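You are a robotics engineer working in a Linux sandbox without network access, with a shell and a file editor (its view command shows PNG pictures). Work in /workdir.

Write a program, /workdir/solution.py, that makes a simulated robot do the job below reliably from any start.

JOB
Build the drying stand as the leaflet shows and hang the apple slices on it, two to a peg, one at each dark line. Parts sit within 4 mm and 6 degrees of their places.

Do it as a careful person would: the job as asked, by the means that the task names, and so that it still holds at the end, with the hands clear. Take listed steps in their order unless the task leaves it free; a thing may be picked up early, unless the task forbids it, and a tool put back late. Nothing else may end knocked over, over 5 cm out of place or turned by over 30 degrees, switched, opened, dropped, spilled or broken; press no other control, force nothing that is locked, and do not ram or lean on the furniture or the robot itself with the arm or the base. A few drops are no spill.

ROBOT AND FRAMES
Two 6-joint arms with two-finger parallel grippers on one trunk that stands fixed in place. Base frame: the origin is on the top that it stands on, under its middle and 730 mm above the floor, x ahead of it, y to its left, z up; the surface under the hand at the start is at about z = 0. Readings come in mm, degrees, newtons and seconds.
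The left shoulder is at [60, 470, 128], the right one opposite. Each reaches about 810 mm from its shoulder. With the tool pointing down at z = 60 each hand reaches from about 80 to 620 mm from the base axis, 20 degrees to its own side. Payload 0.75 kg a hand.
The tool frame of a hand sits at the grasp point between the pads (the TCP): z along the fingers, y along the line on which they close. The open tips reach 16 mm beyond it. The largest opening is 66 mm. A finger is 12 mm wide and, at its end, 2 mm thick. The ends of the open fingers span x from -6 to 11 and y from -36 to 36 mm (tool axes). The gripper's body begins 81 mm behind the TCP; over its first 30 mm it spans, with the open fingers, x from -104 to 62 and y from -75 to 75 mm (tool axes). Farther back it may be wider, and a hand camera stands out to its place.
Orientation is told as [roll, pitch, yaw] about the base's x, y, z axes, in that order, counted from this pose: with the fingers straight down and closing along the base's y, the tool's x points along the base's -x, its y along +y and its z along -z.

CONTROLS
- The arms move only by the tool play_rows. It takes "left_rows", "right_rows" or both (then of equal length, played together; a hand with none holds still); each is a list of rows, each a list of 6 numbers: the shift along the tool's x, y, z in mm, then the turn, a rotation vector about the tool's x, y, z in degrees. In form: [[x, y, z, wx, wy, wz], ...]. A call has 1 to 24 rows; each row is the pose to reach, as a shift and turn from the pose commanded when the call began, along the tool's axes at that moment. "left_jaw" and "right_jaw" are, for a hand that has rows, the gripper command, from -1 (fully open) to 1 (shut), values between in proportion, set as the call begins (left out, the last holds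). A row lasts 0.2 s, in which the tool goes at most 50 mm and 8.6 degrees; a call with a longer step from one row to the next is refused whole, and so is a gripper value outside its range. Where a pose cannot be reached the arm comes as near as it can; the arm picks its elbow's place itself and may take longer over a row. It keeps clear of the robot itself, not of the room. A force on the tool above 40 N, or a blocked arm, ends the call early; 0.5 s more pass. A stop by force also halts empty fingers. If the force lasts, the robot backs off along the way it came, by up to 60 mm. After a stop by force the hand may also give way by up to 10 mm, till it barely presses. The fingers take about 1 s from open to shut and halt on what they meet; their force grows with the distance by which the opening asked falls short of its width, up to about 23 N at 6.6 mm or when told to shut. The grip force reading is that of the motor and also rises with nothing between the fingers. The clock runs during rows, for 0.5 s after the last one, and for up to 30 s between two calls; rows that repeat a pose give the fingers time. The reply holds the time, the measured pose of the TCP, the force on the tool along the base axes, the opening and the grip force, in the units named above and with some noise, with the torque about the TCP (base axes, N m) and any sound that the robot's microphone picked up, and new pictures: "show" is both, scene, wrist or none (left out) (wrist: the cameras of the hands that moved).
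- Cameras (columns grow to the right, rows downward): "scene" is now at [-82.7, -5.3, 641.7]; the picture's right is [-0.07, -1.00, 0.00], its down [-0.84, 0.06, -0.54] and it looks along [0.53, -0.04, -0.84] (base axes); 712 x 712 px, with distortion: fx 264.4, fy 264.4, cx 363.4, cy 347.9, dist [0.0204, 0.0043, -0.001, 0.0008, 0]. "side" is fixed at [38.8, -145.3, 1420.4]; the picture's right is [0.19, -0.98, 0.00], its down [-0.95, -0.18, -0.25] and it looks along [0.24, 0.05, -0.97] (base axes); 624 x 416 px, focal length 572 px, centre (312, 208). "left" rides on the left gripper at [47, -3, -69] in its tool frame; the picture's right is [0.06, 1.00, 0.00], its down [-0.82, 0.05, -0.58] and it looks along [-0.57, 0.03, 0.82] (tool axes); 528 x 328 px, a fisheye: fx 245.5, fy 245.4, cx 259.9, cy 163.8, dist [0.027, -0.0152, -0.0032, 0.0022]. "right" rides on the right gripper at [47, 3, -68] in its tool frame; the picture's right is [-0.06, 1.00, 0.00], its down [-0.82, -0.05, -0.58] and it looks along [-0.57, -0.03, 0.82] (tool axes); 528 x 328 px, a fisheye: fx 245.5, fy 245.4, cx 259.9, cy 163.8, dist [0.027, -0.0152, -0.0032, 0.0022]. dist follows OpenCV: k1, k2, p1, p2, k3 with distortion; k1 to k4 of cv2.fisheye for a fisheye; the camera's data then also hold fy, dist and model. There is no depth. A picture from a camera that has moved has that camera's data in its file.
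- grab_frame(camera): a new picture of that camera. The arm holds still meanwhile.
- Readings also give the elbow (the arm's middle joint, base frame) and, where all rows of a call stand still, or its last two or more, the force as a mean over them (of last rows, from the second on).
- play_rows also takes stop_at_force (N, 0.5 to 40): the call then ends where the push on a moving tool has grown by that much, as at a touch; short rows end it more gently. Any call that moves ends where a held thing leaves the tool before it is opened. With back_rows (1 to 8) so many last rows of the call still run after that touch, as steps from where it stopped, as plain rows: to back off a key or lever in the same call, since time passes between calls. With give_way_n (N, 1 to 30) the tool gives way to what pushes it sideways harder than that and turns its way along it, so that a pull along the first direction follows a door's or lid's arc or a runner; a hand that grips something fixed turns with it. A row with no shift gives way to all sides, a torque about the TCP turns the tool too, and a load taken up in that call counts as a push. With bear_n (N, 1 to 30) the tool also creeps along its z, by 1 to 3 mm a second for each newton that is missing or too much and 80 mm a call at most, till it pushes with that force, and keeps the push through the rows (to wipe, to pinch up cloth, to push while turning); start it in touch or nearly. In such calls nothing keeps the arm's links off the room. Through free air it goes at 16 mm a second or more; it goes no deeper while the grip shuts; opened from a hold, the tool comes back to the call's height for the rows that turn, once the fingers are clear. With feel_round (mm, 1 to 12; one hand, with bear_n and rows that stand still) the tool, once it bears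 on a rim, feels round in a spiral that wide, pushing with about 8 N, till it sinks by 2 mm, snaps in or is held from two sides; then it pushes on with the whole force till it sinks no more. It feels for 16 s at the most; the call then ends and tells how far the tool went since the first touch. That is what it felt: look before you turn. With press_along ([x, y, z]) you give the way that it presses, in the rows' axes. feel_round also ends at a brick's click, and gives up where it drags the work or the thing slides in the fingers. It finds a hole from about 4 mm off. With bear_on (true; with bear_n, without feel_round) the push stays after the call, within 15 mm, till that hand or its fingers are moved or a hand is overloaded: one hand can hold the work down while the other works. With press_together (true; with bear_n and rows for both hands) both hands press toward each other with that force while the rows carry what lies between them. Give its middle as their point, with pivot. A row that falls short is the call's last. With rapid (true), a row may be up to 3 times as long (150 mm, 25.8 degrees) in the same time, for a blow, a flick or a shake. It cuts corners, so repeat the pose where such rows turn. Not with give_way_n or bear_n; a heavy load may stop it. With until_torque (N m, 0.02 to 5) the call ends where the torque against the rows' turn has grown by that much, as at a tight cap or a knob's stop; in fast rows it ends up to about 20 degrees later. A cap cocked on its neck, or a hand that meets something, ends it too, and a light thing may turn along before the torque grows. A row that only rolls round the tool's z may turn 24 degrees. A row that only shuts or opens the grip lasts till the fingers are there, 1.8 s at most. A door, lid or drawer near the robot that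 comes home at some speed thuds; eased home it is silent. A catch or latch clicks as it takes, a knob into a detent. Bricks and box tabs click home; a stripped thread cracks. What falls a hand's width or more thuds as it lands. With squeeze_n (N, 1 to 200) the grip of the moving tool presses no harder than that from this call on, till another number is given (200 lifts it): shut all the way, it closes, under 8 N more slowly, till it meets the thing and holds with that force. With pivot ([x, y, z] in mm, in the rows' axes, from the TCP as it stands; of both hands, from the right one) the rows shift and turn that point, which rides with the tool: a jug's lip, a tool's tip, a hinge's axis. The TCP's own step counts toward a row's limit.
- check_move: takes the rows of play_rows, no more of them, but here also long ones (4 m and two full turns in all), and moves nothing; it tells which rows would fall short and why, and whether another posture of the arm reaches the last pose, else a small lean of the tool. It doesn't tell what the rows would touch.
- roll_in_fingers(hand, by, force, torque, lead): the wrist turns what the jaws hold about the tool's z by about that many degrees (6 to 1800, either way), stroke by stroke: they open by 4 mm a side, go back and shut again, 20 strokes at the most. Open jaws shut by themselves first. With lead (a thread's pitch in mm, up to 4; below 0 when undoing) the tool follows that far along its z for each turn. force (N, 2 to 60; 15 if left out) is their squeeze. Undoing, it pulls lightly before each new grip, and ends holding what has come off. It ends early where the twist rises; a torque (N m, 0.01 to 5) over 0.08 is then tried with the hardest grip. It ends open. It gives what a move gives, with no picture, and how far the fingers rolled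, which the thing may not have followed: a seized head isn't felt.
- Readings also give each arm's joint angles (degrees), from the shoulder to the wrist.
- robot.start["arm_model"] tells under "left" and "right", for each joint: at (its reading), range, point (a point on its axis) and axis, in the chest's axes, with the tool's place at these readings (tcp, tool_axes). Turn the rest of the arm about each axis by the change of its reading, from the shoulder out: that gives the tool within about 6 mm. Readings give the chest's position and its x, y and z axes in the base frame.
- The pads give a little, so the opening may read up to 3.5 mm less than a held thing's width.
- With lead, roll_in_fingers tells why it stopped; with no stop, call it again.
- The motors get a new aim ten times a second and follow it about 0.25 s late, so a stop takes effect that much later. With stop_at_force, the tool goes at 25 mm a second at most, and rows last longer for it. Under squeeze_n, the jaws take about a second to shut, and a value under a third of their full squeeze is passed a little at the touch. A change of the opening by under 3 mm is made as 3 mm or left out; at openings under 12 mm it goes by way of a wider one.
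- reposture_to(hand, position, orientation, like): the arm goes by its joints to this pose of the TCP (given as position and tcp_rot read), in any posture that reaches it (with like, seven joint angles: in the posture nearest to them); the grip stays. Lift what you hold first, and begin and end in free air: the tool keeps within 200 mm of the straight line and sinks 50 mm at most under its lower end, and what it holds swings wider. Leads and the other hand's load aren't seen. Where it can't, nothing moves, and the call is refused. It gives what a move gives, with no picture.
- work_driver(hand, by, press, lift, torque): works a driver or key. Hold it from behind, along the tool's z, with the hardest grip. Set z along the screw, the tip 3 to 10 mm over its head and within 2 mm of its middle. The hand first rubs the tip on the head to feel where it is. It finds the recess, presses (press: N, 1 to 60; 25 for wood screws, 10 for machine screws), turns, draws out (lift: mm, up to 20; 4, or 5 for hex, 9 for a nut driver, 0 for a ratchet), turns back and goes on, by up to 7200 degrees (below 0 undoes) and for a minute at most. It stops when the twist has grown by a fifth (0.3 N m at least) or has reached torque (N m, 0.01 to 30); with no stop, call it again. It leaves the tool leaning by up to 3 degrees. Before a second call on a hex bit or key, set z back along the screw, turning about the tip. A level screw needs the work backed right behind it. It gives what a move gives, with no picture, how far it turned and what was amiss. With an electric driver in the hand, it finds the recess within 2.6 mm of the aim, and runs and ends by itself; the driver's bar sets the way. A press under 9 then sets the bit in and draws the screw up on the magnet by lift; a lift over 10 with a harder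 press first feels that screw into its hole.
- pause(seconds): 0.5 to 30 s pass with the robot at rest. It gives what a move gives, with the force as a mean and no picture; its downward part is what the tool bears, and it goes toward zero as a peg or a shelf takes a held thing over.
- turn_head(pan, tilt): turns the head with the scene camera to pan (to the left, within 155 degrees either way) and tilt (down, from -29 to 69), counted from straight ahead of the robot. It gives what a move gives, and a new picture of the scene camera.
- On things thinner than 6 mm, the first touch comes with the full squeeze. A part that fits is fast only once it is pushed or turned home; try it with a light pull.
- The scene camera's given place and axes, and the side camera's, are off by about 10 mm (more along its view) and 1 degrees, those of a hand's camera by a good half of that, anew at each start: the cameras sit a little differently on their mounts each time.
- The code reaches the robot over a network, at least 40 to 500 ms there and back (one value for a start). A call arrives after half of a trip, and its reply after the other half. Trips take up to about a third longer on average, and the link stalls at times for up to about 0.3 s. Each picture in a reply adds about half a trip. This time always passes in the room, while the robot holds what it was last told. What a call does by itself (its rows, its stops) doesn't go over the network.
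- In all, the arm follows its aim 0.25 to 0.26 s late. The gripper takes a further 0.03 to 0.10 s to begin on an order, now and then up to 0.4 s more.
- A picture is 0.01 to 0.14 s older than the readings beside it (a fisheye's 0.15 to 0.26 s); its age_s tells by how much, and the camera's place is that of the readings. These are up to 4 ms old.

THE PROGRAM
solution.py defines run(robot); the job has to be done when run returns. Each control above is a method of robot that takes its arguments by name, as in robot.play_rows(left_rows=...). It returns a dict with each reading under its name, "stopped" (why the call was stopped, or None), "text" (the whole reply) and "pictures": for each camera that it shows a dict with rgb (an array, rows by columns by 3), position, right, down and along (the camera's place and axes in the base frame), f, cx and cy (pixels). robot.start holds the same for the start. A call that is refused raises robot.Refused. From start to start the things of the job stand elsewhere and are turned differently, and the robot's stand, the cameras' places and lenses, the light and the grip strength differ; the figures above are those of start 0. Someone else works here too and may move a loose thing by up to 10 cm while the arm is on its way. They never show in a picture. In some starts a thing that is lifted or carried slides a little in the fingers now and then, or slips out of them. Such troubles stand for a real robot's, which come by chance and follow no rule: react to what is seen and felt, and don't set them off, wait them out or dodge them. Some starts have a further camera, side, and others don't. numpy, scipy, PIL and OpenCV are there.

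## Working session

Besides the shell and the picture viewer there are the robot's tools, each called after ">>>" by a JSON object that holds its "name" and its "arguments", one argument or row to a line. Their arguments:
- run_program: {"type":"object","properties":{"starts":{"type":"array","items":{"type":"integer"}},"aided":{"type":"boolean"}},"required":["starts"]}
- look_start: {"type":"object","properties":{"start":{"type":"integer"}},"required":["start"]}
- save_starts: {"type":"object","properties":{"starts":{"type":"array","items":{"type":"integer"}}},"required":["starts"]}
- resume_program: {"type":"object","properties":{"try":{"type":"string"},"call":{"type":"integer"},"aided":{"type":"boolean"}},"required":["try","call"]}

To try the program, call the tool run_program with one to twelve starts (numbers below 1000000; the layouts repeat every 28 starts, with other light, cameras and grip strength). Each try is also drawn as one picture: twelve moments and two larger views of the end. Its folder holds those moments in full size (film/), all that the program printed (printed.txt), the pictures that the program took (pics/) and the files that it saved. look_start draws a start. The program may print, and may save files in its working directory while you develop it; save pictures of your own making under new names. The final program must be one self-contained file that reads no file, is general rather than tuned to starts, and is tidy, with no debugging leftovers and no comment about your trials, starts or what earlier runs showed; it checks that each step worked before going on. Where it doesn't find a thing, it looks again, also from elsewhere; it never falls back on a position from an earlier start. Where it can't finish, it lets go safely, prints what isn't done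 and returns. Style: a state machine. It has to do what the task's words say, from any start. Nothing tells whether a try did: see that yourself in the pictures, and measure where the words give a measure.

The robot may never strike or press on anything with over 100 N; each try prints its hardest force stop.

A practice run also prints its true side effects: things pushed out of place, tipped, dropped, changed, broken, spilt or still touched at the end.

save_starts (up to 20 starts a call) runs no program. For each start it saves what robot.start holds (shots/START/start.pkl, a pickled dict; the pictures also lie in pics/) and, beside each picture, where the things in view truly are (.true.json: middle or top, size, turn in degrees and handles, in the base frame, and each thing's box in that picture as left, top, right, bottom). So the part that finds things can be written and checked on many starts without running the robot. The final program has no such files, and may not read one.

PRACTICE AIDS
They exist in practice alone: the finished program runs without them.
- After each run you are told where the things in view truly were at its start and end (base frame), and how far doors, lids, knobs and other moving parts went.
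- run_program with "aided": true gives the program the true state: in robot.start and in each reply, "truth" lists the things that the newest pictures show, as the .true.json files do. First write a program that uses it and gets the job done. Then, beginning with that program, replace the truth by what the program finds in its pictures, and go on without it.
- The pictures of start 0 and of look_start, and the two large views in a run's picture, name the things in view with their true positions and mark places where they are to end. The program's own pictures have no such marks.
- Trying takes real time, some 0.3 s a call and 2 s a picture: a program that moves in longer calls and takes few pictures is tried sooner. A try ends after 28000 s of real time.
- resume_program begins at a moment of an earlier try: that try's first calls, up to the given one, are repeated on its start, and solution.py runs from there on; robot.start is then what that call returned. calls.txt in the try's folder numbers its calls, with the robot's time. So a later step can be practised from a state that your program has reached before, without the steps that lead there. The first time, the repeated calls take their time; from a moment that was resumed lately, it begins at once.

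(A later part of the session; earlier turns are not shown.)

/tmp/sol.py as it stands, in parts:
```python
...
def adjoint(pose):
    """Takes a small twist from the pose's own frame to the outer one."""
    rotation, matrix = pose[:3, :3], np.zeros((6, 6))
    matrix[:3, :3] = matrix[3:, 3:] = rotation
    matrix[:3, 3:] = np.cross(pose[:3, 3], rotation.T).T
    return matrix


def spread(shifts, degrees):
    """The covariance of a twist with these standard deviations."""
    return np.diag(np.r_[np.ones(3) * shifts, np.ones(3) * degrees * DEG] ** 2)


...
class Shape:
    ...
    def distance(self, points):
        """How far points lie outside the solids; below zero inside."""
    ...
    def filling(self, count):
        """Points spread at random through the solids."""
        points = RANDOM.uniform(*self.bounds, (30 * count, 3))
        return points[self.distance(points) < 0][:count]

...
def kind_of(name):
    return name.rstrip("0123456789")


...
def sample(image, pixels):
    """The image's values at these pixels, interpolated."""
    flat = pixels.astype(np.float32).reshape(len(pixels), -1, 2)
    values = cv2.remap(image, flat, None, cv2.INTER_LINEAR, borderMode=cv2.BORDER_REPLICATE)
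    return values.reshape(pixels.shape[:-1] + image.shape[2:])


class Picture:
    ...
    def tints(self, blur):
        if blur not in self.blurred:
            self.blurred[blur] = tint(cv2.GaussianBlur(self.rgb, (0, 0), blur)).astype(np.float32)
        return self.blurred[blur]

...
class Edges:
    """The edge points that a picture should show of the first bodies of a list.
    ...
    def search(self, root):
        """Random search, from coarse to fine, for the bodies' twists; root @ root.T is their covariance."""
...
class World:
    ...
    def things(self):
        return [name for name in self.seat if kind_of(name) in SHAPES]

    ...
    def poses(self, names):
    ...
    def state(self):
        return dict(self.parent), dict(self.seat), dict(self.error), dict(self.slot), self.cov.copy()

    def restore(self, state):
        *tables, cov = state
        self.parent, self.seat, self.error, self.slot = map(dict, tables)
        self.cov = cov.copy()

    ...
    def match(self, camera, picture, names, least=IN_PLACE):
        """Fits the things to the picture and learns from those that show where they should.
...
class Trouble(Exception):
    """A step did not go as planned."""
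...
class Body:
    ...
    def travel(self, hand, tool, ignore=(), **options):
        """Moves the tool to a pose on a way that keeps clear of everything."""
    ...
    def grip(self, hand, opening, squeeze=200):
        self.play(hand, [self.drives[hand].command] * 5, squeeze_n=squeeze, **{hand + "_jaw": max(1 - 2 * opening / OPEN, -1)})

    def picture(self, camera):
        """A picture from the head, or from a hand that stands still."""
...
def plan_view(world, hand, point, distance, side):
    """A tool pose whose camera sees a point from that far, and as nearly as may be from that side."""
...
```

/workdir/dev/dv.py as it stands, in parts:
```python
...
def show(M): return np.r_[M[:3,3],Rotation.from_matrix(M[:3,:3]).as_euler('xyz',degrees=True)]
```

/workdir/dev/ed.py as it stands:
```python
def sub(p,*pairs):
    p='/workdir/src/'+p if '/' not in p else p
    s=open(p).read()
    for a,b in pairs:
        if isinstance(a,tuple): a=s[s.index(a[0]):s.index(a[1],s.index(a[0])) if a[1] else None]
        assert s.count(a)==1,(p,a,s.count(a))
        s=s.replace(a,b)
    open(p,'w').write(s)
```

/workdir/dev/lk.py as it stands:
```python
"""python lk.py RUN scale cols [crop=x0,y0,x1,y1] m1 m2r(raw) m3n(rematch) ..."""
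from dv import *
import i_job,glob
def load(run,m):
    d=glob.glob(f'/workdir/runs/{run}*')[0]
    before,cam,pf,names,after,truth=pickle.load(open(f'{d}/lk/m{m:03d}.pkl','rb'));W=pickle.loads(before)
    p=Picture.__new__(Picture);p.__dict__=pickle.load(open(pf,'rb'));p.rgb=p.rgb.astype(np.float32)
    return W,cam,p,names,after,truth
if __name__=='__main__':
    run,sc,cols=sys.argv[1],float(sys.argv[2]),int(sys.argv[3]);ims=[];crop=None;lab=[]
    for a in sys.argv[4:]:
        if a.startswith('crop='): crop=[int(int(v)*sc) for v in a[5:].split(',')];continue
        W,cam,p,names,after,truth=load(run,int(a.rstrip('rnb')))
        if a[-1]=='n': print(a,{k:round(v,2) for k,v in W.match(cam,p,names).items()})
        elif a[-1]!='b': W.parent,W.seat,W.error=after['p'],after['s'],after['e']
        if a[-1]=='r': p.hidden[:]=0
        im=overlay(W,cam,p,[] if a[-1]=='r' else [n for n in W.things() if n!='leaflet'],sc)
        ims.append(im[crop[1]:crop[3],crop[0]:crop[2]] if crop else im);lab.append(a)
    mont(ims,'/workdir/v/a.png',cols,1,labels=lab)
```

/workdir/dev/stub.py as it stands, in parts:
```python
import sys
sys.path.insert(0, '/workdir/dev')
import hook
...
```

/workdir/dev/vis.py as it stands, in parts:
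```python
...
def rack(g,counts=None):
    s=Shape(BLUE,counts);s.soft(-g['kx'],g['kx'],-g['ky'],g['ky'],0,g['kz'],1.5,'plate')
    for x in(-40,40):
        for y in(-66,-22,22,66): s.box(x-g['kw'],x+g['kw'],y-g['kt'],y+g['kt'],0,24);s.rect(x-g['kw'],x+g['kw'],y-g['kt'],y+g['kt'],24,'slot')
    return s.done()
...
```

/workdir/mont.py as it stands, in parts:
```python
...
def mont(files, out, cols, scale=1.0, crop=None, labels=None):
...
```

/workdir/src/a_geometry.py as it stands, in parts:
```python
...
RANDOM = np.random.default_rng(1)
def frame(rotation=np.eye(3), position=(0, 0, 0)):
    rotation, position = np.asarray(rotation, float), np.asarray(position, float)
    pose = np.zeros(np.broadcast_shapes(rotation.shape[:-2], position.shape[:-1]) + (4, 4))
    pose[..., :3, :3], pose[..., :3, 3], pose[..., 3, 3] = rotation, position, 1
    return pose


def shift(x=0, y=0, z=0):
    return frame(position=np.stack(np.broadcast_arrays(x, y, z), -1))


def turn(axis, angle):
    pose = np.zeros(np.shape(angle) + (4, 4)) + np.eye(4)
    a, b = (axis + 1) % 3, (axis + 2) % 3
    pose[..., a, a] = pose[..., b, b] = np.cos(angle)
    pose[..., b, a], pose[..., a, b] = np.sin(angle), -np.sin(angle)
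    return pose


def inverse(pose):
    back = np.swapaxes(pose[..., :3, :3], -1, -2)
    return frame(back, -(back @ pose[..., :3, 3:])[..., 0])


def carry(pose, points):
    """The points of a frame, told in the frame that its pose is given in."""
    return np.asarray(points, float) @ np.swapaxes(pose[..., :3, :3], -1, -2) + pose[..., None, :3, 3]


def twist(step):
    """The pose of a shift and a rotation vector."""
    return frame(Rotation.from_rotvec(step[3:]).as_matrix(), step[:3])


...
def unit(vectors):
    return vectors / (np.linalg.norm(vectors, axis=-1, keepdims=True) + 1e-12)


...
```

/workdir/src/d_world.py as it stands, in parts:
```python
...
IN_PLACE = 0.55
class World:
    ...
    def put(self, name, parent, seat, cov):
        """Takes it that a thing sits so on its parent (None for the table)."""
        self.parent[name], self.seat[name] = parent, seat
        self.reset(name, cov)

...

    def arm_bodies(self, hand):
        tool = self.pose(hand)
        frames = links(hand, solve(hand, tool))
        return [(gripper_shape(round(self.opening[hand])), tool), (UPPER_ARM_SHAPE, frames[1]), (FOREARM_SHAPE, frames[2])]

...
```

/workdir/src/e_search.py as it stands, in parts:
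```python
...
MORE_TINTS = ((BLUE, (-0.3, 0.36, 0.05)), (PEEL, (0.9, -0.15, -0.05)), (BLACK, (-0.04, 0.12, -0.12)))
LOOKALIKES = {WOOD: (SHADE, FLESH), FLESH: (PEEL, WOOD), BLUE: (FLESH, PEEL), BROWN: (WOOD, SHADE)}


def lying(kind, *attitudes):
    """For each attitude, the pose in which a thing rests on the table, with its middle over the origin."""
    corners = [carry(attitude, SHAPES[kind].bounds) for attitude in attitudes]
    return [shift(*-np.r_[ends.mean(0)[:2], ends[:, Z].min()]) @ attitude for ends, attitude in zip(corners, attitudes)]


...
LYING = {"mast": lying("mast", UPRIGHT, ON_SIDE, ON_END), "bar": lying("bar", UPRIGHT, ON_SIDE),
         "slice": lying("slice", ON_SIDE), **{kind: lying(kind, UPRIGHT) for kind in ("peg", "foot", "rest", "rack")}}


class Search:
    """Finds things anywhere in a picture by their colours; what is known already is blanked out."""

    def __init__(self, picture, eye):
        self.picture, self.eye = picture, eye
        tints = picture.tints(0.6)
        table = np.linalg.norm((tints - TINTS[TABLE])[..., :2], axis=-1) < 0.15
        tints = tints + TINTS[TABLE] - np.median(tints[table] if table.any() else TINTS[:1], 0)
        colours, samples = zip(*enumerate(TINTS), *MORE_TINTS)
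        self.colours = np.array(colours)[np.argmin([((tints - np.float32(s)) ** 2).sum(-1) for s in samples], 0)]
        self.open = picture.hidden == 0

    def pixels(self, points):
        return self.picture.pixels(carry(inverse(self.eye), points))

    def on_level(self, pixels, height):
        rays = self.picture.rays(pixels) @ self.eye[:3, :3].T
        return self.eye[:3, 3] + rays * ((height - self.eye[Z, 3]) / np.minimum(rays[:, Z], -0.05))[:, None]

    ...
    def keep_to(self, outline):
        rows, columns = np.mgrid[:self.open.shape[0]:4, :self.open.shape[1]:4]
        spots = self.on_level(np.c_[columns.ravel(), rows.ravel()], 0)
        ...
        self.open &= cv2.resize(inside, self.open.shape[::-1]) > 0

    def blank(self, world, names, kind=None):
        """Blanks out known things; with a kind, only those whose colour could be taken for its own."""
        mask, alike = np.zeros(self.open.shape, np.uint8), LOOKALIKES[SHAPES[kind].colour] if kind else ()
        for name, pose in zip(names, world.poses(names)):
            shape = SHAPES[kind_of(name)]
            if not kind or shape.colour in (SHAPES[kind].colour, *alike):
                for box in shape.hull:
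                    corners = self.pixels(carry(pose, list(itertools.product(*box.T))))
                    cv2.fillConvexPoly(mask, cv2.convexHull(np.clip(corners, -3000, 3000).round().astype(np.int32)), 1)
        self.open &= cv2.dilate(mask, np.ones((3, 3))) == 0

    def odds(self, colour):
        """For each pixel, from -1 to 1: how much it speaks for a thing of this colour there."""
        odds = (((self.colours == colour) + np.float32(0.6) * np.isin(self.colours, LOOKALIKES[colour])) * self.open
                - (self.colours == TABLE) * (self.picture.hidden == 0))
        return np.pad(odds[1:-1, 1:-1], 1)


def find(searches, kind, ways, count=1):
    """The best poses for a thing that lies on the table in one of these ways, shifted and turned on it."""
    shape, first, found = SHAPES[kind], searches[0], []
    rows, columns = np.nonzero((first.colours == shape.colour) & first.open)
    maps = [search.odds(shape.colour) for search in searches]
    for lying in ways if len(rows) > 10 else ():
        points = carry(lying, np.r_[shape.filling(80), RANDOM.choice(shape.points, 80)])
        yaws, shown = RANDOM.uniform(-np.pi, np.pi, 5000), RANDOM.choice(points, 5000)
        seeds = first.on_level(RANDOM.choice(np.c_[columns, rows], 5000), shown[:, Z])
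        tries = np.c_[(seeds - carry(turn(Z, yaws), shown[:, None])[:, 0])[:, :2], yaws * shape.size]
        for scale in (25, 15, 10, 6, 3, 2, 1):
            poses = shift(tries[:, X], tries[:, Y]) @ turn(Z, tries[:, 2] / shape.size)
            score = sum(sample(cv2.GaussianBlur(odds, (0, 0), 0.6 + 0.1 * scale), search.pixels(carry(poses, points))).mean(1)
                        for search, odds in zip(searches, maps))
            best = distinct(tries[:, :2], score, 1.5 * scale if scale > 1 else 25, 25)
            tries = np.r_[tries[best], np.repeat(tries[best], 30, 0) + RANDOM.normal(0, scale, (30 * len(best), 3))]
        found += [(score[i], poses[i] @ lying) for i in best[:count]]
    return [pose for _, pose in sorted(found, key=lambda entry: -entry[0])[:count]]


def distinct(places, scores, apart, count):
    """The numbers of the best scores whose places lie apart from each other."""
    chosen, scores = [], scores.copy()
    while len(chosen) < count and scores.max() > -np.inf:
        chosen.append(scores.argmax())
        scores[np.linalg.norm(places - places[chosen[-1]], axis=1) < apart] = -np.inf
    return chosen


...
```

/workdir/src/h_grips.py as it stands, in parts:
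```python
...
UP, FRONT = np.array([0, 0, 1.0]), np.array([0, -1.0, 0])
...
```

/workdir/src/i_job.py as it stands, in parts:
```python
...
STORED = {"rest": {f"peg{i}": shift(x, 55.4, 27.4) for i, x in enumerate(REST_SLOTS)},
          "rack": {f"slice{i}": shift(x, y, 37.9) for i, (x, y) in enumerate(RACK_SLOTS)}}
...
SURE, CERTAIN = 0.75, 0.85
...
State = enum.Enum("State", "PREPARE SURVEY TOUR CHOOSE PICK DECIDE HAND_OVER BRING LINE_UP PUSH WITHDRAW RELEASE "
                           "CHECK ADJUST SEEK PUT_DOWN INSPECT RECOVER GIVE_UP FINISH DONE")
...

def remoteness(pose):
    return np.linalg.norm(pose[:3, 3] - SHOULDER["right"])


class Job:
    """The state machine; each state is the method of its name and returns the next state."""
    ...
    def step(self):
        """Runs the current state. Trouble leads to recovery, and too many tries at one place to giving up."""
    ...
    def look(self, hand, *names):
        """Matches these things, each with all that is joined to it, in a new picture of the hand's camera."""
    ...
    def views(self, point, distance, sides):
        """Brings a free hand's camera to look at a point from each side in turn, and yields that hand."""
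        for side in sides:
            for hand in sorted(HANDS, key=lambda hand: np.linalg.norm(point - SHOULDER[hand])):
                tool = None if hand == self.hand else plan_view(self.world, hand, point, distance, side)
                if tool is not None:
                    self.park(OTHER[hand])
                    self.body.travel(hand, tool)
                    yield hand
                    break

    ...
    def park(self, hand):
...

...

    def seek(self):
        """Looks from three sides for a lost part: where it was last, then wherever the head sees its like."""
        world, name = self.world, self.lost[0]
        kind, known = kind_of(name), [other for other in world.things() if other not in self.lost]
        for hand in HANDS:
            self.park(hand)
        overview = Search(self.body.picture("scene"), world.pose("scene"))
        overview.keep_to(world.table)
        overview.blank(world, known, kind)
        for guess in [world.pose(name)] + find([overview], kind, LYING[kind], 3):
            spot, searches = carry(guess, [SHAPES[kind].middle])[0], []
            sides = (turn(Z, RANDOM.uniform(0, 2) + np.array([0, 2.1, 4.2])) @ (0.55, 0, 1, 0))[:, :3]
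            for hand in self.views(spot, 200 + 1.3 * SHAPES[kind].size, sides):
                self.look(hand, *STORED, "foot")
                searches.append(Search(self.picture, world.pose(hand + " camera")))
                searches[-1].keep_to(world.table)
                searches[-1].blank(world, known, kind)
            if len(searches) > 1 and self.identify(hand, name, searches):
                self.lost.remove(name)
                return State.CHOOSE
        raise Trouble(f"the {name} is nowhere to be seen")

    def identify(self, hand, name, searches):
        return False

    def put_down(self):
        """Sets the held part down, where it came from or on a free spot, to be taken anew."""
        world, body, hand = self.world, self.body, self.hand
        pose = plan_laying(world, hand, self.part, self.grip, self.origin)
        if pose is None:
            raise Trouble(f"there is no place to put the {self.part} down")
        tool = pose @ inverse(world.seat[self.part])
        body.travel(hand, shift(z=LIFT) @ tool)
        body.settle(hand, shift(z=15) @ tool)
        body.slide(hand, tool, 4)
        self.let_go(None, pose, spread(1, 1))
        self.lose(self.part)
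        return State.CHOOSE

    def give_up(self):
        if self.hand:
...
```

View /workdir/v/a.png

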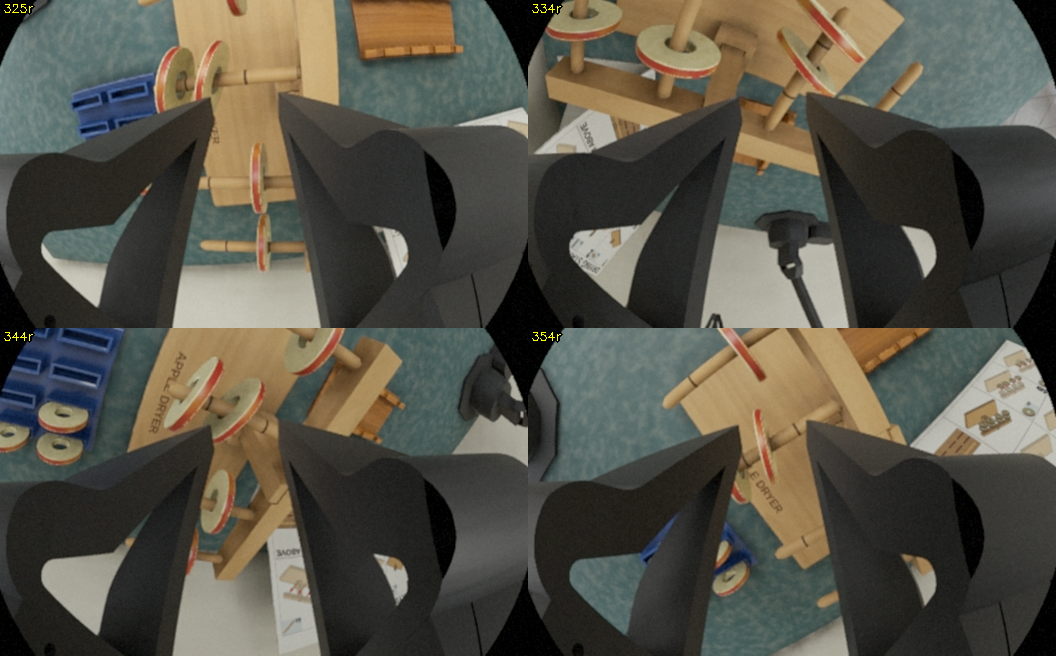

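```bash
cd /workdir; cp -r src src_ctx5; cat > /tmp/e1.py <<'E'
import sys;sys.path.insert(0,'/workdir/dev')
from ed import sub
sub('a_geometry.py',("Rotation.from_rotvec(step[3:]).as_matrix(), step[:3])","Rotation.from_rotvec(step[..., 3:]).as_matrix(), step[..., :3])"))
sub('e_search.py',
("""        self.open = picture.hidden == 0

""","""        self.open = picture.hidden == 0
        self.fresh = np.zeros(self.open.shape, np.uint8)

"""),
(("    def blank(self, world","def distinct("),'''    def blank(self, world, names, kind=None):
        """Blanks out known things; with a kind, only those whose colour could be taken for its own."""
        mask, alike = np.zeros(self.open.shape, np.uint8), LOOKALIKES[SHAPES[kind].colour] if kind else ()
        for name, pose in zip(names, world.poses(names)):
            shape = SHAPES[kind_of(name)]
            if not kind or shape.colour in (SHAPES[kind].colour, WHITE, *alike):
                for box in shape.hull:
                    corners = self.pixels(carry(pose, list(itertools.product(*box.T))))
                    cv2.fillConvexPoly(mask, cv2.convexHull(np.clip(corners, -3000, 3000).round().astype(np.int32)), 1)
        self.open &= cv2.dilate(mask, np.ones((3, 3))) == 0

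    def admit_edges(self, world, names):
        """Lets edges count too, but for those of known things: wood on wood shows by nothing else."""
        bodies = [(SHAPES[kind_of(name)], inverse(self.eye) @ pose) for name, pose in zip(names, world.poses(names))]
        known = self.picture.hidden.copy()
        known[tuple(Edges(self.picture, bodies, len(bodies)).pixels.round().astype(int).T[::-1])] = 1
        self.fresh = cv2.dilate(known, np.ones((5, 5))) == 0

    def rater(self, shape):
        """A function that tells, with some blur, how much the picture speaks for a thing at each of many poses."""
        odds = (((self.colours == shape.colour) + np.float32(0.6) * np.isin(self.colours, LOOKALIKES[shape.colour])) * self.open
                - (self.colours == TABLE) * (self.picture.hidden == 0))
        down, right = np.gradient(self.picture.tints(0.6)[..., 2])
        grain = (right + 1j * down) ** 2 / np.maximum(right ** 2 + down ** 2, FAINT_EDGE ** 2) * self.fresh
        maps = np.pad(np.dstack([odds, grain.real, grain.imag])[1:-1, 1:-1], ((1, 1), (1, 1), (0, 0))).astype(np.float32)
        solid = np.r_[shape.filling(80), RANDOM.choice(shape.points, 80)]
        rim = RANDOM.choice(len(shape.points), 100)

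        def rate(poses, blur):
            blurred, views = cv2.GaussianBlur(maps, (0, 0), blur), inverse(self.eye) @ poses
            score = sample(blurred, self.picture.pixels(carry(views, solid)))[..., 0].mean(1)
            if self.fresh.any():
                points, along = carry(views, shape.points[rim]), shape.along[rim] @ np.swapaxes(views[:, :3, :3], 1, 2)
                points += shape.radius[rim, None] * unit(np.cross(along, points))
                pixels = self.picture.pixels(points)
                tangent = unit(self.picture.pixels(points + 0.1 * along) - pixels) @ (1, -1j)
                score -= (sample(blurred, pixels) @ (0, 1, 1j) * tangent ** 2).real.mean(1)
            return score

        return rate


def find(searches, kind, ways, count=1, loose=0, near=None):
    """For each way to lie, the best poses of a thing that is shifted and turned; if loose, also raised and tilted.

    The search starts from the thing's colour in the first picture and from round a point that it may be near.
    """
    shape, first, found = SHAPES[kind], searches[0], []
    raters, freedom = [search.rater(shape) for search in searches], np.array([1, 1, loose, loose, loose, 1])
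    freedom = freedom / np.repeat([1, shape.size], 3)
    spots = np.argwhere((first.colours == shape.colour) & first.open)[:, ::-1]
    for lying in ways if len(spots) > 10 or near is not None else ():
        centred = shift(*-carry(lying, [shape.middle])[0]) @ lying
        turns = turn(Z, RANDOM.uniform(-np.pi, np.pi, 5000)) @ centred
        shown = carry(turns, RANDOM.choice(shape.points, (5000, 1)))[:, 0]
        level = (lying - centred)[Z, 3]
        middles = np.zeros((5000, 3)) if len(spots) <= 10 else first.on_level(RANDOM.choice(spots, 5000), level + shown[:, Z]) - shown
        if near is not None:
            around = (near + RANDOM.normal(0, 70, (5000, 3))) * (1, 1, 0) + (0, 0, level)
            middles = np.where((np.arange(5000) % 2 | (len(spots) <= 10))[:, None], around, middles)
        tries = frame(position=middles) @ turns @ shift(*shape.middle)
        for scale in (25, 15, 10, 6, 4, 3, 2, 1):
            score = sum(rate(tries @ shift(*-shape.middle), 0.6 + 0.1 * scale) for rate in raters) / len(raters)
            best = distinct(tries[:, :3, 3], score, 1.5 * scale if scale > 1 else 25, 25)
            tries, score = tries[best], score[best]
            steps = twist(RANDOM.normal(0, scale * freedom, (30 * len(best), 6)))
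            more = np.repeat(tries, 30, 0)
            tries = np.r_[tries, frame(steps[:, :3, :3] @ more[:, :3, :3], steps[:, :3, 3] + more[:, :3, 3])]
        found += [(score[i], tries[i] @ shift(*-shape.middle)) for i in range(min(count, len(score)))]
    return [(round(s,2),pose) for s, pose in sorted(found, key=lambda entry: -entry[0])] if 'DEBUG' in globals() else [pose for _, pose in sorted(found, key=lambda entry: -entry[0])]


'''),
("LOOKALIKES = {","FAINT_EDGE = 0.02\nLOOKALIKES = {"))
E
python /tmp/e1.py; cat > dev/t50.py <<'E'
from lk import *
import e_search as E
from i_job import *
E.DEBUG=1
def searches_of(run,ms,name):
    S=[]
    for m in ms:
        W,cam,p,names,after,truth=load(run,m);W.parent,W.seat,W.error=after['p'],after['s'],after['e']
        known=[n for n in W.things() if n!=name]
        s=Search(p,W.pose(cam));s.keep_to(W.table);s.blank(W,known,kind_of(name));s.admit_edges(W,known);S.append(s)
    return W,S
if __name__=='__main__':
  for ms in ((202,205,208),(214,217,220),):
    W,S=searches_of('021_start0',ms,'peg1')
    print(show(W.pose('peg1')))
    for lab,ways,loose in (('flat',LYING['peg'],0),('board',shift(z=25)@LYING['peg'],0),('loose',shift(z=25)@LYING['peg'],1)):
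        t=time.time();r=find(S,'peg',ways,3,loose,W.pose('peg1')[:3,3]);print(lab,'%.1fs'%(time.time()-t))
        for s,p in r: print('  ',s,carry(p,[SHAPES['peg'].middle])[0],p[:3,1])
E
cd dev; python t50.py
```

```text
[ 453.73 -179.58  153.66    0.21   -0.18 -178.53]
flat 1.2s
   0.32 [267.3   74.46   5.5 ] [0.18 0.98 0.  ]
   0.3 [272.63 104.95   5.5 ] [-0.17 -0.99  0.  ]
   0.3 [503.53 -53.57   5.5 ] [-1.   -0.02  0.  ]
board 1.2s
   0.37 [274.27  67.54  30.5 ] [-0.17 -0.99  0.  ]
   0.32 [279.39  93.64  30.5 ] [-0.2  -0.98  0.  ]
   0.3 [495.31 -56.19  30.5 ] [-1. -0.  0.]
loose 1.2s
   0.43 [271.83  67.76  24.07] [ 0.13  0.99 -0.07]
   0.38 [261.67  56.19  -7.02] [-0.07  0.76 -0.65]
[ 453.73 -179.58  153.66    0.21   -0.18 -178.53]
flat 1.2s
   0.5 [486.71 -52.53   5.5 ] [-1.   -0.02  0.  ]
   0.5 [530.35 -50.95   5.5 ] [-1.   -0.05  0.  ]
   0.48 [461.16 -52.56   5.5 ] [-1.  0.  0.]
board 1.2s
   0.5 [497.49 -55.28  30.5 ] [-1.   -0.01  0.  ]
   0.49 [468.03 -55.39  30.5 ] [-1.   -0.01  0.  ]
   0.48 [522.73 -54.2   30.5 ] [-1.   -0.03  0.  ]
loose 1.2s
   0.55 [530.54 -48.96 -10.2 ] [-0.6  -0.12  0.79]
   0.54 [527.03 -45.37 -43.17] [-0.97 -0.06  0.24]
   0.52 [491.47 -50.89  -2.73] [-0.99  0.01 -0.11]
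```

```bash
cd /workdir/dev; cat > t51.py <<'E'
from t50 import *
ims=[]
for ms in ((202,205,208),):
  W,S=searches_of('021_start0',ms,'peg1')
  for s in S:
    shape=SHAPES['peg']
    odds = (((s.colours == shape.colour) + np.float32(0.6) * np.isin(s.colours, LOOKALIKES[shape.colour])) * s.open- (s.colours == TABLE) * (s.picture.hidden == 0))
    down, right = np.gradient(s.picture.tints(0.6)[..., 2])
    g=np.minimum((right**2+down**2)/FAINT_EDGE**2,1)*s.fresh
    im=np.dstack([np.clip(-odds,0,1)*120,g*255,np.clip(odds,0,1)*255]).astype(np.uint8)
    ims.append(im[:260,60:470])
mont(ims,'/workdir/v/a.png',3,1)
E
python t51.py
```

```text
(no output)
```

View /workdir/v/a.png

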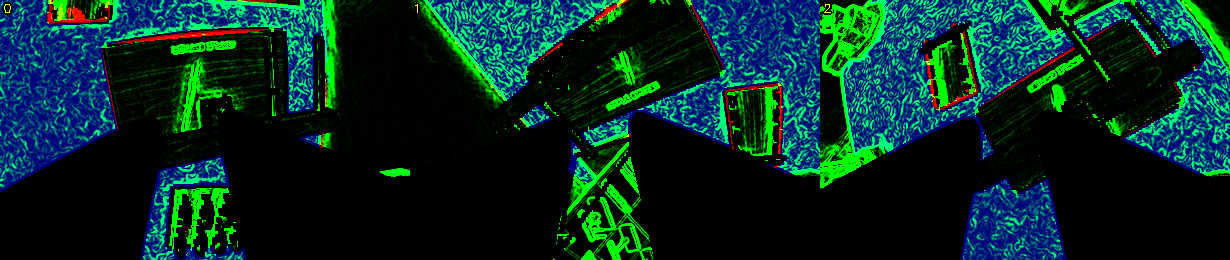

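```bash
cd /workdir; cat > /tmp/e1.py <<'E'
import sys;sys.path.insert(0,'/workdir/dev')
from ed import sub
sub('e_search.py',
("""                    corners = self.pixels(carry(pose, list(itertools.product(*box.T))))
""","""                    corners = self.pixels(carry(pose, list(itertools.product(*np.linspace(box[0] - 3, box[1] + 3, 5).T))))
"""),
("self.fresh = cv2.dilate(known, np.ones((5, 5))) == 0","self.fresh = (cv2.dilate(known, np.ones((5, 5))) == 0) & np.isin(self.colours, (WOOD, SHADE, BROWN))"))
E
python /tmp/e1.py; cd dev; python t50.py
```

```text
[ 453.73 -179.58  153.66    0.21   -0.18 -178.53]
flat 1.1s
   0.3 [267.34  75.45   5.5 ] [0.18 0.98 0.  ]
   0.27 [272.64 106.65   5.5 ] [-0.18 -0.98  0.  ]
board 1.1s
   0.34 [276.04  69.25  30.5 ] [-0.19 -0.98  0.  ]
   0.26 [281.32  95.91  30.5 ] [-0.21 -0.98  0.  ]
loose 1.1s
   0.4 [292.41  -7.17  69.83] [ 0.53 -0.23  0.82]
   0.37 [283.39  53.93  42.41] [-0.1   0.91 -0.39]
   0.37 [270.7   66.13  23.14] [ 0.09  0.98 -0.18]
[ 453.73 -179.58  153.66    0.21   -0.18 -178.53]
flat 1.1s
   0.16 [549.2  -73.85   5.5 ] [1. 0. 0.]
   0.15 [493.99 -74.08   5.5 ] [ 1. -0.  0.]
   0.14 [ 483.2  -117.91    5.5 ] [-0.1  -0.99  0.  ]
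board 1.1s
   0.27 [512.38 -75.86  30.5 ] [-1.   -0.03  0.  ]
   0.21 [ 471.4 -134.2   30.5] [0.33 0.94 0.  ]
   0.19 [ 462.26 -161.06   30.5 ] [-0.32 -0.95  0.  ]
loose 1.1s
   0.24 [ 468.9  -161.53   14.66] [-0.25 -0.97 -0.03]
   0.23 [519.08 -75.71  22.93] [-0.91 -0.04  0.41]
   0.22 [ 482.6  -170.97  -25.01] [-0.06  0.7   0.71]
```

```bash
cd /workdir; cat > /tmp/e1.py <<'E'
import sys;sys.path.insert(0,'/workdir/dev')
from ed import sub
sub('e_search.py',
(("    def blank(self, world","    def rater("),'''    def covered(self, world, names):
        """Which pixels these things take up, with a margin."""
        mask = np.zeros(self.open.shape, np.uint8)
        for name, pose in zip(names, world.poses(names)):
            for low, high in SHAPES[kind_of(name)].hull:
                points = self.pixels(carry(pose, list(itertools.product(*np.linspace(low - 3, high + 3, 5).T))))
                cv2.fillConvexPoly(mask, cv2.convexHull(np.clip(points, -3000, 3000).round().astype(np.int32)), 1)
        return cv2.dilate(mask, np.ones((3, 3))) > 0

    def blank(self, world, names):
        self.open &= ~self.covered(world, names)

    def blank_for(self, kind, world, known):
        """Blanks out what could be taken for a thing of this kind. On the board, only new edges can tell of it."""
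        colour = SHAPES[kind].colour
        self.keep_to(world.table)
        self.blank(world, [name for name in known if SHAPES[kind_of(name)].colour in (colour, WHITE, *LOOKALIKES[colour])])
        old = self.picture.hidden | self.covered(world, [name for name in known if name != "foot"])
        edges = Edges(self.picture, [(SHAPES["foot"], inverse(self.eye) @ world.pose("foot"))], 1)
        old[tuple(edges.pixels.round().astype(int).T[::-1])] = 1
        self.fresh = self.covered(world, ["foot"]) & (cv2.dilate(old, np.ones((5, 5))) == 0) & (self.colours != TABLE)

'''))
sub('i_job.py',
(("    def seek(self)","    def put_down("),'''    def seek(self):
        """Looks from three sides for a lost part: where it was last, then wherever the head sees its like."""
        world, name = self.world, self.lost[0]
        kind, known = kind_of(name), [other for other in world.things() if other not in self.lost]
        for hand in HANDS:
            self.park(hand)
        overview = Search(self.body.picture("scene"), world.pose("scene"))
        overview.blank_for(kind, world, known)
        for guess in [world.pose(name)] + find([overview], kind, resting(kind), 2)[:4]:
            spot, searches = carry(guess, [SHAPES[kind].middle])[0] * (1, 1, 0) + 30 * UP, []
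            sides = (turn(Z, RANDOM.uniform(0, 2) + np.array([0, 2.1, 4.2])) @ (0.6, 0, 1, 0))[:, :3]
            for hand in self.views(spot, 190 + 1.3 * SHAPES[kind].size, sides):
                self.look(hand, *STORED, "foot")
                searches.append(Search(self.picture, world.pose(hand + " camera")))
                searches[-1].blank_for(kind, world, known)
            if len(searches) > 1 and self.identify(name, searches, spot):
                self.lost.remove(name)
                return State.CHOOSE
        raise Trouble(f"the {name} is nowhere to be seen")

    def identify(self, name, searches, near):
        """Fits a part at each likely pose, and keeps the best if two of the pictures bear it out."""
        world, kind = self.world, kind_of(name)
        start, best = world.state(), (IN_PLACE, None)
        for pose in (find(searches, kind, resting(kind), 3, 0, near)[:6] + find(searches, kind, resting(kind), 2, 1, near)[:4]):
            for flip in FLIPS[kind]:
                world.restore(start)
                world.put(name, None, pose @ flip, around(SHAPES[kind].middle, spread(3, 4)))
                for search in searches:
                    self.recall(name, search)
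                supports = sorted(self.recall(name, search) for search in searches)
                print(name,carry(world.pose(name),[SHAPES[kind].middle])[0].round(),world.pose(name)[:3,1].round(2),np.round(supports,2))#DEBUG
                best = max(best, (np.mean(supports[-2:]), world.seat[name]), key=lambda entry: entry[0])
        world.restore(start)
        if best[1] is not None:
            world.put(name, None, best[1], around(SHAPES[kind].middle, spread(2, 2)))
        return best[1] is not None

    def recall(self, name, search):
        """The support for a part in an earlier picture."""
        self.world.put("memory", None, search.eye, spread(1, 0.2))
        return self.world.match("memory", search.picture, [name], 0.3).get(name, 0)

'''),
("""                    self.park(OTHER[hand])
                    self.body.travel(hand, tool)
                    yield hand""","""                    self.park(OTHER[hand])
                    self.body.travel(hand, tool)
                    yield hand"""),
("""            for hand in sorted(HANDS, key=lambda hand: np.linalg.norm(point - SHOULDER[hand])):
                tool = None if hand == self.hand else plan_view(self.world, hand, point, distance, side)
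""","""            for hand in sorted({*HANDS} - {self.hand}, key=lambda hand: np.linalg.norm(point - SHOULDER[hand])):
                if self.world.opening[hand] < OPEN - 6:
                    self.body.grip(hand, OPEN)
                tool = plan_view(self.world, hand, point, distance, side)
"""),
("""def remoteness(""",'''def around(point, doubt):
    """A covariance that is told about a thing's point, in the thing's own frame."""
    return adjoint(shift(*point)) @ doubt @ adjoint(shift(*point)).T


def remoteness('''))
sub('e_search.py',("""

class Search:""",'''FLIPS = {kind: shift(*SHAPES[kind].middle) @ turn(X, np.array(angles)) @ shift(*-SHAPES[kind].middle)
         for kind, angles in {"mast": (0, np.pi), "peg": (0, np.pi), "bar": (0,), "slice": (0,)}.items()}


def resting(kind):
    """The ways in which a loose part may lie: on the table or on the board; a slice may also stand in the rack."""
    ways = LYING[kind] + [shift(z=BOARD_TOP) @ way for way in LYING[kind]]
    return ways + [shift(z=SLICE_RADIUS + 7)] * (kind == "slice")


class Search:'''),
('"rest", "rack")}}FLIPS','"rest", "rack")}}\nFLIPS') if False else ('def lying(kind, *attitudes):','def lying(kind, *attitudes):'))
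E
python /tmp/e1.py; grep -n -B2 -A3 '^FLIPS' src/e_search.py; cd dev; cat > t50.py <<'E'
from lk import *
from i_job import *
def job_of(run,ms,name):
    S=[]
    for m in ms:
        W,cam,p,names,after,truth=load(run,m);W.parent,W.seat,W.error=after['p'],after['s'],after['e']
        known=[n for n in W.things() if n!=name]
        s=Search(p,W.pose(cam));s.blank_for(kind_of(name),W,known);S.append(s)
    j=Job.__new__(Job);j.world=W
    return j,S
if __name__=='__main__':
  for ms in ((202,205,208),(214,217,220),):
    j,S=job_of('021_start0',ms,'peg1');t=time.time()
    print(j.identify('peg1',S,j.world.pose('peg1')[:3,3]),show(j.world.pose('peg1')),time.time()-t)
E
python t50.py
```

```text
17-LYING = {"mast": lying("mast", UPRIGHT, ON_SIDE, ON_END), "bar": lying("bar", UPRIGHT, ON_SIDE),
18-         "slice": lying("slice", ON_SIDE), **{kind: lying(kind, UPRIGHT) for kind in ("peg", "foot", "rest", "rack")}}
19:FLIPS = {kind: shift(*SHAPES[kind].middle) @ turn(X, np.array(angles)) @ shift(*-SHAPES[kind].middle)
20-         for kind, angles in {"mast": (0, np.pi), "peg": (0, np.pi), "bar": (0,), "slice": (0,)}.items()}
21-
22-
peg1 [277.  71.  28.] [0.21 0.98 0.05] [0.   0.72 0.75]
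peg1 [276.  69.  28.] [-0.2  -0.98 -0.03] [0.   0.74 0.75]
peg1 [270.  76.   6.] [0.19 0.98 0.02] [0.   0.   0.67]
peg1 [267.  75.   5.] [-0.18 -0.98  0.  ] [0 0 0]
peg1 [496. -76.  28.] [ 1.    0.02 -0.01] [0.39 0.43 0.77]
peg1 [493. -77.  29.] [-1.   -0.02 -0.01] [0.   0.21 0.4 ]
peg1 [275.  55.  32.] [0.2  0.98 0.02] [0.62 0.69 0.71]
peg1 [274.  47.  33.] [-0.22 -0.97 -0.09] [0.5  0.52 0.66]
peg1 [357.  58.   8.] [-0.2  -0.98 -0.03] [0 0 0]
peg1 [359.  53.   4.] [0.19 0.98 0.01] [0.   0.   0.71]
peg1 [272. 101.   5.] [0.2  0.98 0.  ] [0 0 0]
peg1 [272. 101.   5.] [-0.2  -0.98  0.  ] [0 0 0]
peg1 [287.  25. -37.] [-0.41  0.48 -0.78] [0 0 0]
peg1 [287.  25. -37.] [ 0.41 -0.48  0.78] [0 0 0]
peg1 [297.  13. -16.] [-0.4   0.44 -0.8 ] [0.   0.08 0.37]
peg1 [297.  13. -16.] [ 0.4  -0.44  0.8 ] [0.12 0.14 0.16]
peg1 [276.  77.  25.] [0.2  0.98 0.02] [0.   0.73 0.81]
peg1 [276.  75.  24.] [-0.16 -0.98  0.1 ] [0.58 0.64 0.71]
peg1 [291.  32. -47.] [-0.17  0.59 -0.79] [0 0 0]
peg1 [291.  32. -47.] [ 0.17 -0.59  0.79] [0 0 0]
True [285.31 120.86  26.05   1.25   3.37 -11.39] 6.765796661376953
peg1 [499. -76.  29.] [1.   0.02 0.03] [0.54 0.6  0.62]
peg1 [507. -76.  28.] [-1.   -0.02 -0.02] [0.34 0.46 0.48]
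peg1 [ 461. -161.   32.] [-0.28 -0.96 -0.07] [0.   0.73 0.73]
peg1 [ 459. -165.   30.] [0.3  0.95 0.02] [0.   0.19 0.43]
peg1 [538. -75.  28.] [ 1.    0.02 -0.02] [0.3  0.45 0.6 ]
peg1 [533. -78.  32.] [-1.   -0.01  0.02] [0.   0.15 0.46]
peg1 [538. -73.   6.] [1. 0. 0.] [0 0 0]
peg1 [538. -73.   6.] [-1. -0.  0.] [0 0 0]
peg1 [506. -74.   6.] [1.   0.03 0.  ] [0 0 0]
peg1 [506. -74.   6.] [-1.   -0.03  0.  ] [0 0 0]
peg1 [ 481. -118.    6.] [-0.08 -1.    0.  ] [0 0 0]
peg1 [ 481. -118.    6.] [0.08 1.   0.  ] [0 0 0]
peg1 [487. -75.  27.] [ 0.8   0.06 -0.6 ] [0.28 0.39 0.55]
peg1 [490. -76.  25.] [-0.84 -0.05  0.54] [0.09 0.68 0.7 ]
peg1 [505. -74.  17.] [-0.97 -0.07  0.24] [0 0 0]
peg1 [506. -75.  18.] [ 0.97  0.04 -0.23] [0.   0.31 0.31]
peg1 [493. -73.   3.] [ 0.87  0.07 -0.49] [0 0 0]
peg1 [499. -74.   0.] [-0.84 -0.08  0.53] [0 0 0]
peg1 [478. -74.  19.] [ 0.18 -0.38  0.91] [0.   0.17 0.23]
peg1 [480. -70.  19.] [-0.06  0.46 -0.89] [0.11 0.31 0.32]
True [ 448.68 -203.89   28.45   -4.14    0.    163.73] 6.848933935165405
```

```bash
cd /workdir/dev; cat > t51.py <<'E'
from t50 import *
ims=[]
j,S=job_of('021_start0',(202,205,208),'peg1');W=j.world
for n in ('rest','peg0'): print(n,show(W.pose(n)))
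for s in S:
    shape=SHAPES['peg']
    odds = (((s.colours == shape.colour) + np.float32(0.6) * np.isin(s.colours, LOOKALIKES[shape.colour])) * s.open- (s.colours == TABLE) * (s.picture.hidden == 0))
    down, right = np.gradient(s.picture.tints(0.6)[..., 2])
    g=np.minimum((right**2+down**2)/FAINT_EDGE**2,1)*s.fresh
    im=np.dstack([np.clip(-odds,0,1)*120,g*255,np.clip(odds,0,1)*255]).astype(np.uint8)
    ims.append(im[:260,60:470])
mont(ims,'/workdir/v/a.png',3,1)
E
python t51.py
```

```text
rest [ 318.21   79.68    0.02    0.02   -0.02 -101.13]
peg0 [ 385.17  131.88   27.76    0.29   -0.02 -101.67]
```

View /workdir/v/a.png

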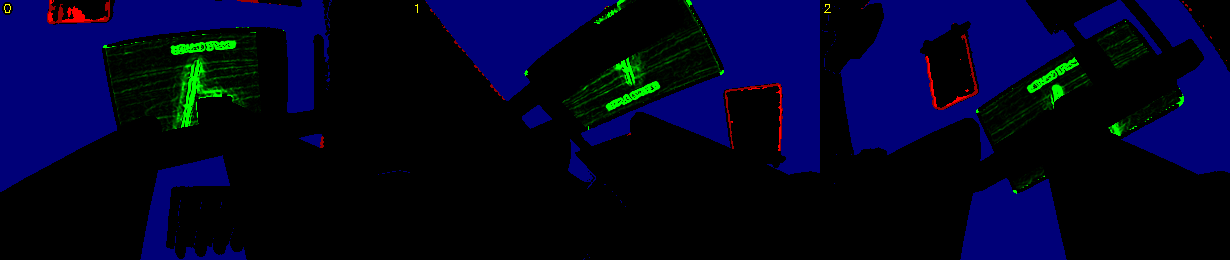

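```bash
cd /workdir; cat > /tmp/e1.py <<'E'
import sys;sys.path.insert(0,'/workdir/dev')
from ed import sub
sub('e_search.py',
(("def find(","def distinct("),'''def find(searches, kind, ways, count=1, loose=0, near=None):
    """For each way to lie, the best poses of a thing that is shifted and turned; if loose, also raised and tilted.

    The search starts from the thing's colour in the first picture, and from all round a point that it may be near.
    """
    shape, first, found = SHAPES[kind], searches[0], []
    raters, centre = [search.rater(shape) for search in searches], shift(*-shape.middle)
    freedom = np.array([1, 1, loose, loose, loose, 1]) / np.repeat([1, shape.size], 3)
    spots = np.argwhere((first.colours == shape.colour) & first.open)[:, ::-1]
    for way in ways if len(spots) or near is not None else ():
        tries = turn(Z, RANDOM.uniform(-np.pi, np.pi, 5000)) @ way
        shown = carry(tries, RANDOM.choice(shape.points, (len(tries), 1)))[:, 0]
        seeds = [first.on_level(RANDOM.choice(spots, len(tries)), shown[:, Z])] if len(spots) else []
        seeds += [] if near is None else [RANDOM.normal(near, 70, shown.shape)]
        tries = np.concatenate([shift(*(seed - shown)[:, :2].T) @ tries for seed in seeds]) @ inverse(centre)
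        for scale in (25, 15, 10, 6, 4, 3, 2, 1):
            scores = sum(rate(tries @ centre, 0.6 + 0.1 * scale) for rate in raters)
            chosen = distinct(tries[:, :3, 3], scores, 15 + scale if scale > 1 else 0.7 * shape.size, 25)
            best, steps = tries[chosen], twist(RANDOM.normal(0, scale * freedom, (30, len(chosen), 6)))
            tries = np.concatenate([best, *frame(steps[..., :3, :3] @ best[:, :3, :3], steps[..., :3, 3] + best[:, :3, 3])])
        found += list(zip(scores[chosen], best @ centre))[:count]
    return [pose for _, pose in sorted(found, key=lambda entry: -entry[0])]


'''))
sub('d_world.py',
("    def arm_bodies(",'''    def has_room(self, kind, pose, others):
        """Whether a thing could be there without lying within these others or within the table."""
        points = carry(pose, SHAPES[kind].filling(150))
        depths = [SHAPES[kind_of(name)].distance(carry(inverse(at), points)) for name, at in zip(others, self.poses(others))]
        return (np.min([points[:, Z], *depths], 0) < -1.5).mean() < 0.04

    def arm_bodies('''))
sub('i_job.py',
(("    def identify(","    def recall("),'''    def identify(self, name, searches, near):
        """Fits a part at each likely pose, and keeps the best if two of the pictures bear it out."""
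        world, kind = self.world, kind_of(name)
        start, best, known = world.state(), (SURE - 0.1, None), [other for other in world.things() if other not in self.lost]
        for loose in (0, 1):
            poses = [pose for pose in find(searches, kind, resting(kind), 6, loose, near) if world.has_room(kind, pose, known)]
            for pose, flip in itertools.product(poses[:5], FLIPS[kind]):
                world.restore(start)
                world.put(name, None, pose @ flip, around(SHAPES[kind].middle, spread(3, 4)))
                supports = sorted([self.recall(name, search) for search in searches * 2][len(searches):])
                print(loose,name,carry(world.pose(name),[SHAPES[kind].middle])[0].round(),world.pose(name)[:3,1].round(2),np.round(supports,2),world.has_room(kind, world.seat[name], known))#DEBUG
                if world.has_room(kind, world.seat[name], known):
                    best = max(best, (np.mean(supports[-2:]), world.seat[name]), key=lambda entry: entry[0])
        world.restore(start)
        if best[1] is not None:
            world.put(name, None, best[1], around(SHAPES[kind].middle, spread(2, 2)))
        return best[1] is not None

'''))
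E
python /tmp/e1.py; cd dev; sed -i 's/j.world=W/j.world=W;j.lost=[name]/' t50.py; python t50.py
```

```text
Traceback (most recent call last):
  File "/workdir/dev/t50.py", line 14, in <module>
    print(j.identify('peg1',S,j.world.pose('peg1')[:3,3]),show(j.world.pose('peg1')),time.time()-t)
          ~~~~~~~~~~^^^^^^^^^^^^^^^^^^^^^^^^^^^^^^^^^^^^^
  File "/workdir/src/i_job.py", line 522, in identify
    poses = [pose for pose in find(searches, kind, resting(kind), 6, loose, near) if world.has_room(kind, pose, known)]
                              ~~~~^^^^^^^^^^^^^^^^^^^^^^^^^^^^^^^^^^^^^^^^^^^^^^^
  File "/workdir/src/e_search.py", line 141, in find
    best, steps = tries[chosen], twist(RANDOM.normal(0, scale * freedom, (30, len(chosen), 6)))
                                 ~~~~~^^^^^^^^^^^^^^^^^^^^^^^^^^^^^^^^^^^^^^^^^^^^^^^^^^^^^^^^^
  File "/workdir/src/a_geometry.py", line 56, in twist
    return frame(Rotation.from_rotvec(step[..., 3:]).as_matrix(), step[..., :3])
                 ~~~~~~~~~~~~~~~~~~~~^^^^^^^^^^^^^^^
  File "scipy/spatial/transform/_rotation.pyx", line 1280, in scipy.spatial.transform._rotation.Rotation.from_rotvec
ValueError: Expected `rot_vec` to have shape (3,) or (N, 3), got (30, 25, 3)
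```

```bash
cd /workdir; cat > /tmp/e1.py <<'E'
import sys;sys.path.insert(0,'/workdir/dev')
from ed import sub
sub('e_search.py',
(("            best, steps = tries[chosen]","        found += list("),'''            best, tries = tries[chosen], np.repeat(tries[chosen], 30, 0)
            steps = twist(RANDOM.normal(0, scale * freedom, (len(tries), 6)))
            tries = np.r_[best, frame(steps[:, :3, :3] @ tries[:, :3, :3], steps[:, :3, 3] + tries[:, :3, 3])]
'''))
E
python /tmp/e1.py; cd dev; python t50.py
```

```text
0 peg1 [277.  70.  29.] [0.19 0.98 0.  ] [0.   0.55 0.73] False
0 peg1 [276.  68.  28.] [-0.21 -0.98 -0.03] [0.69 0.7  0.76] False
0 peg1 [511. -75.  24.] [-1.   -0.02  0.06] [0.45 0.49 0.5 ] False
0 peg1 [511. -77.  30.] [1.   0.02 0.01] [0.26 0.3  0.36] True
0 peg1 [424. -77.  29.] [-1.    0.    0.07] [0.07 0.17 0.22] False
0 peg1 [429. -78.  30.] [ 1. -0.  0.] [0.01 0.08 0.17] True
0 peg1 [581. -77.  29.] [ 1.   -0.03  0.02] [0.14 0.31 0.41] True
0 peg1 [580. -76.  30.] [-1.   -0.01  0.01] [0.04 0.35 0.35] True
0 peg1 [355.  49.  28.] [-0.18 -0.98  0.08] [0.5  0.51 0.62] False
0 peg1 [356.  51.  32.] [ 0.2   0.98 -0.01] [0.52 0.69 0.74] True
True [ 364.73   94.98   31.72 -179.6    -0.02  168.59] 8.96993637084961
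0 peg1 [510. -75.  26.] [-1.   -0.03  0.02] [0.35 0.44 0.57] False
0 peg1 [505. -75.  27.] [ 1.    0.02 -0.01] [0.21 0.22 0.44] False
0 peg1 [ 470. -134.   32.] [0.31 0.95 0.03] [0.47 0.6  0.66] True
0 peg1 [ 468. -134.   31.] [-0.39 -0.92  0.05] [0.12 0.13 0.27] True
0 peg1 [583. -77.  28.] [ 1.   -0.03  0.05] [0.33 0.4  0.61] False
0 peg1 [579. -78.  30.] [-1.    0.    0.01] [0.07 0.11 0.13] True
0 peg1 [ 528. -168.   30.] [-0.92  0.4  -0.04] [0.   0.   0.02] False
0 peg1 [ 534. -166.   30.] [ 0.89 -0.45  0.  ] [0.   0.11 0.14] True
0 peg1 [ 457. -178.   30.] [0.16 0.98 0.1 ] [0.   0.37 0.46] True
0 peg1 [ 457. -183.   29.] [-0.18 -0.98  0.04] [0.   0.13 0.18] False
1 peg1 [ 441. -141.   88.] [ 0.46  0.37 -0.81] [0.01 0.02 0.3 ] True
1 peg1 [ 450. -141.   88.] [-0.41 -0.31  0.85] [0.01 0.02 0.32] True
False [ 453.73 -179.58  153.66    0.21   -0.18 -178.53] 8.885612726211548
```

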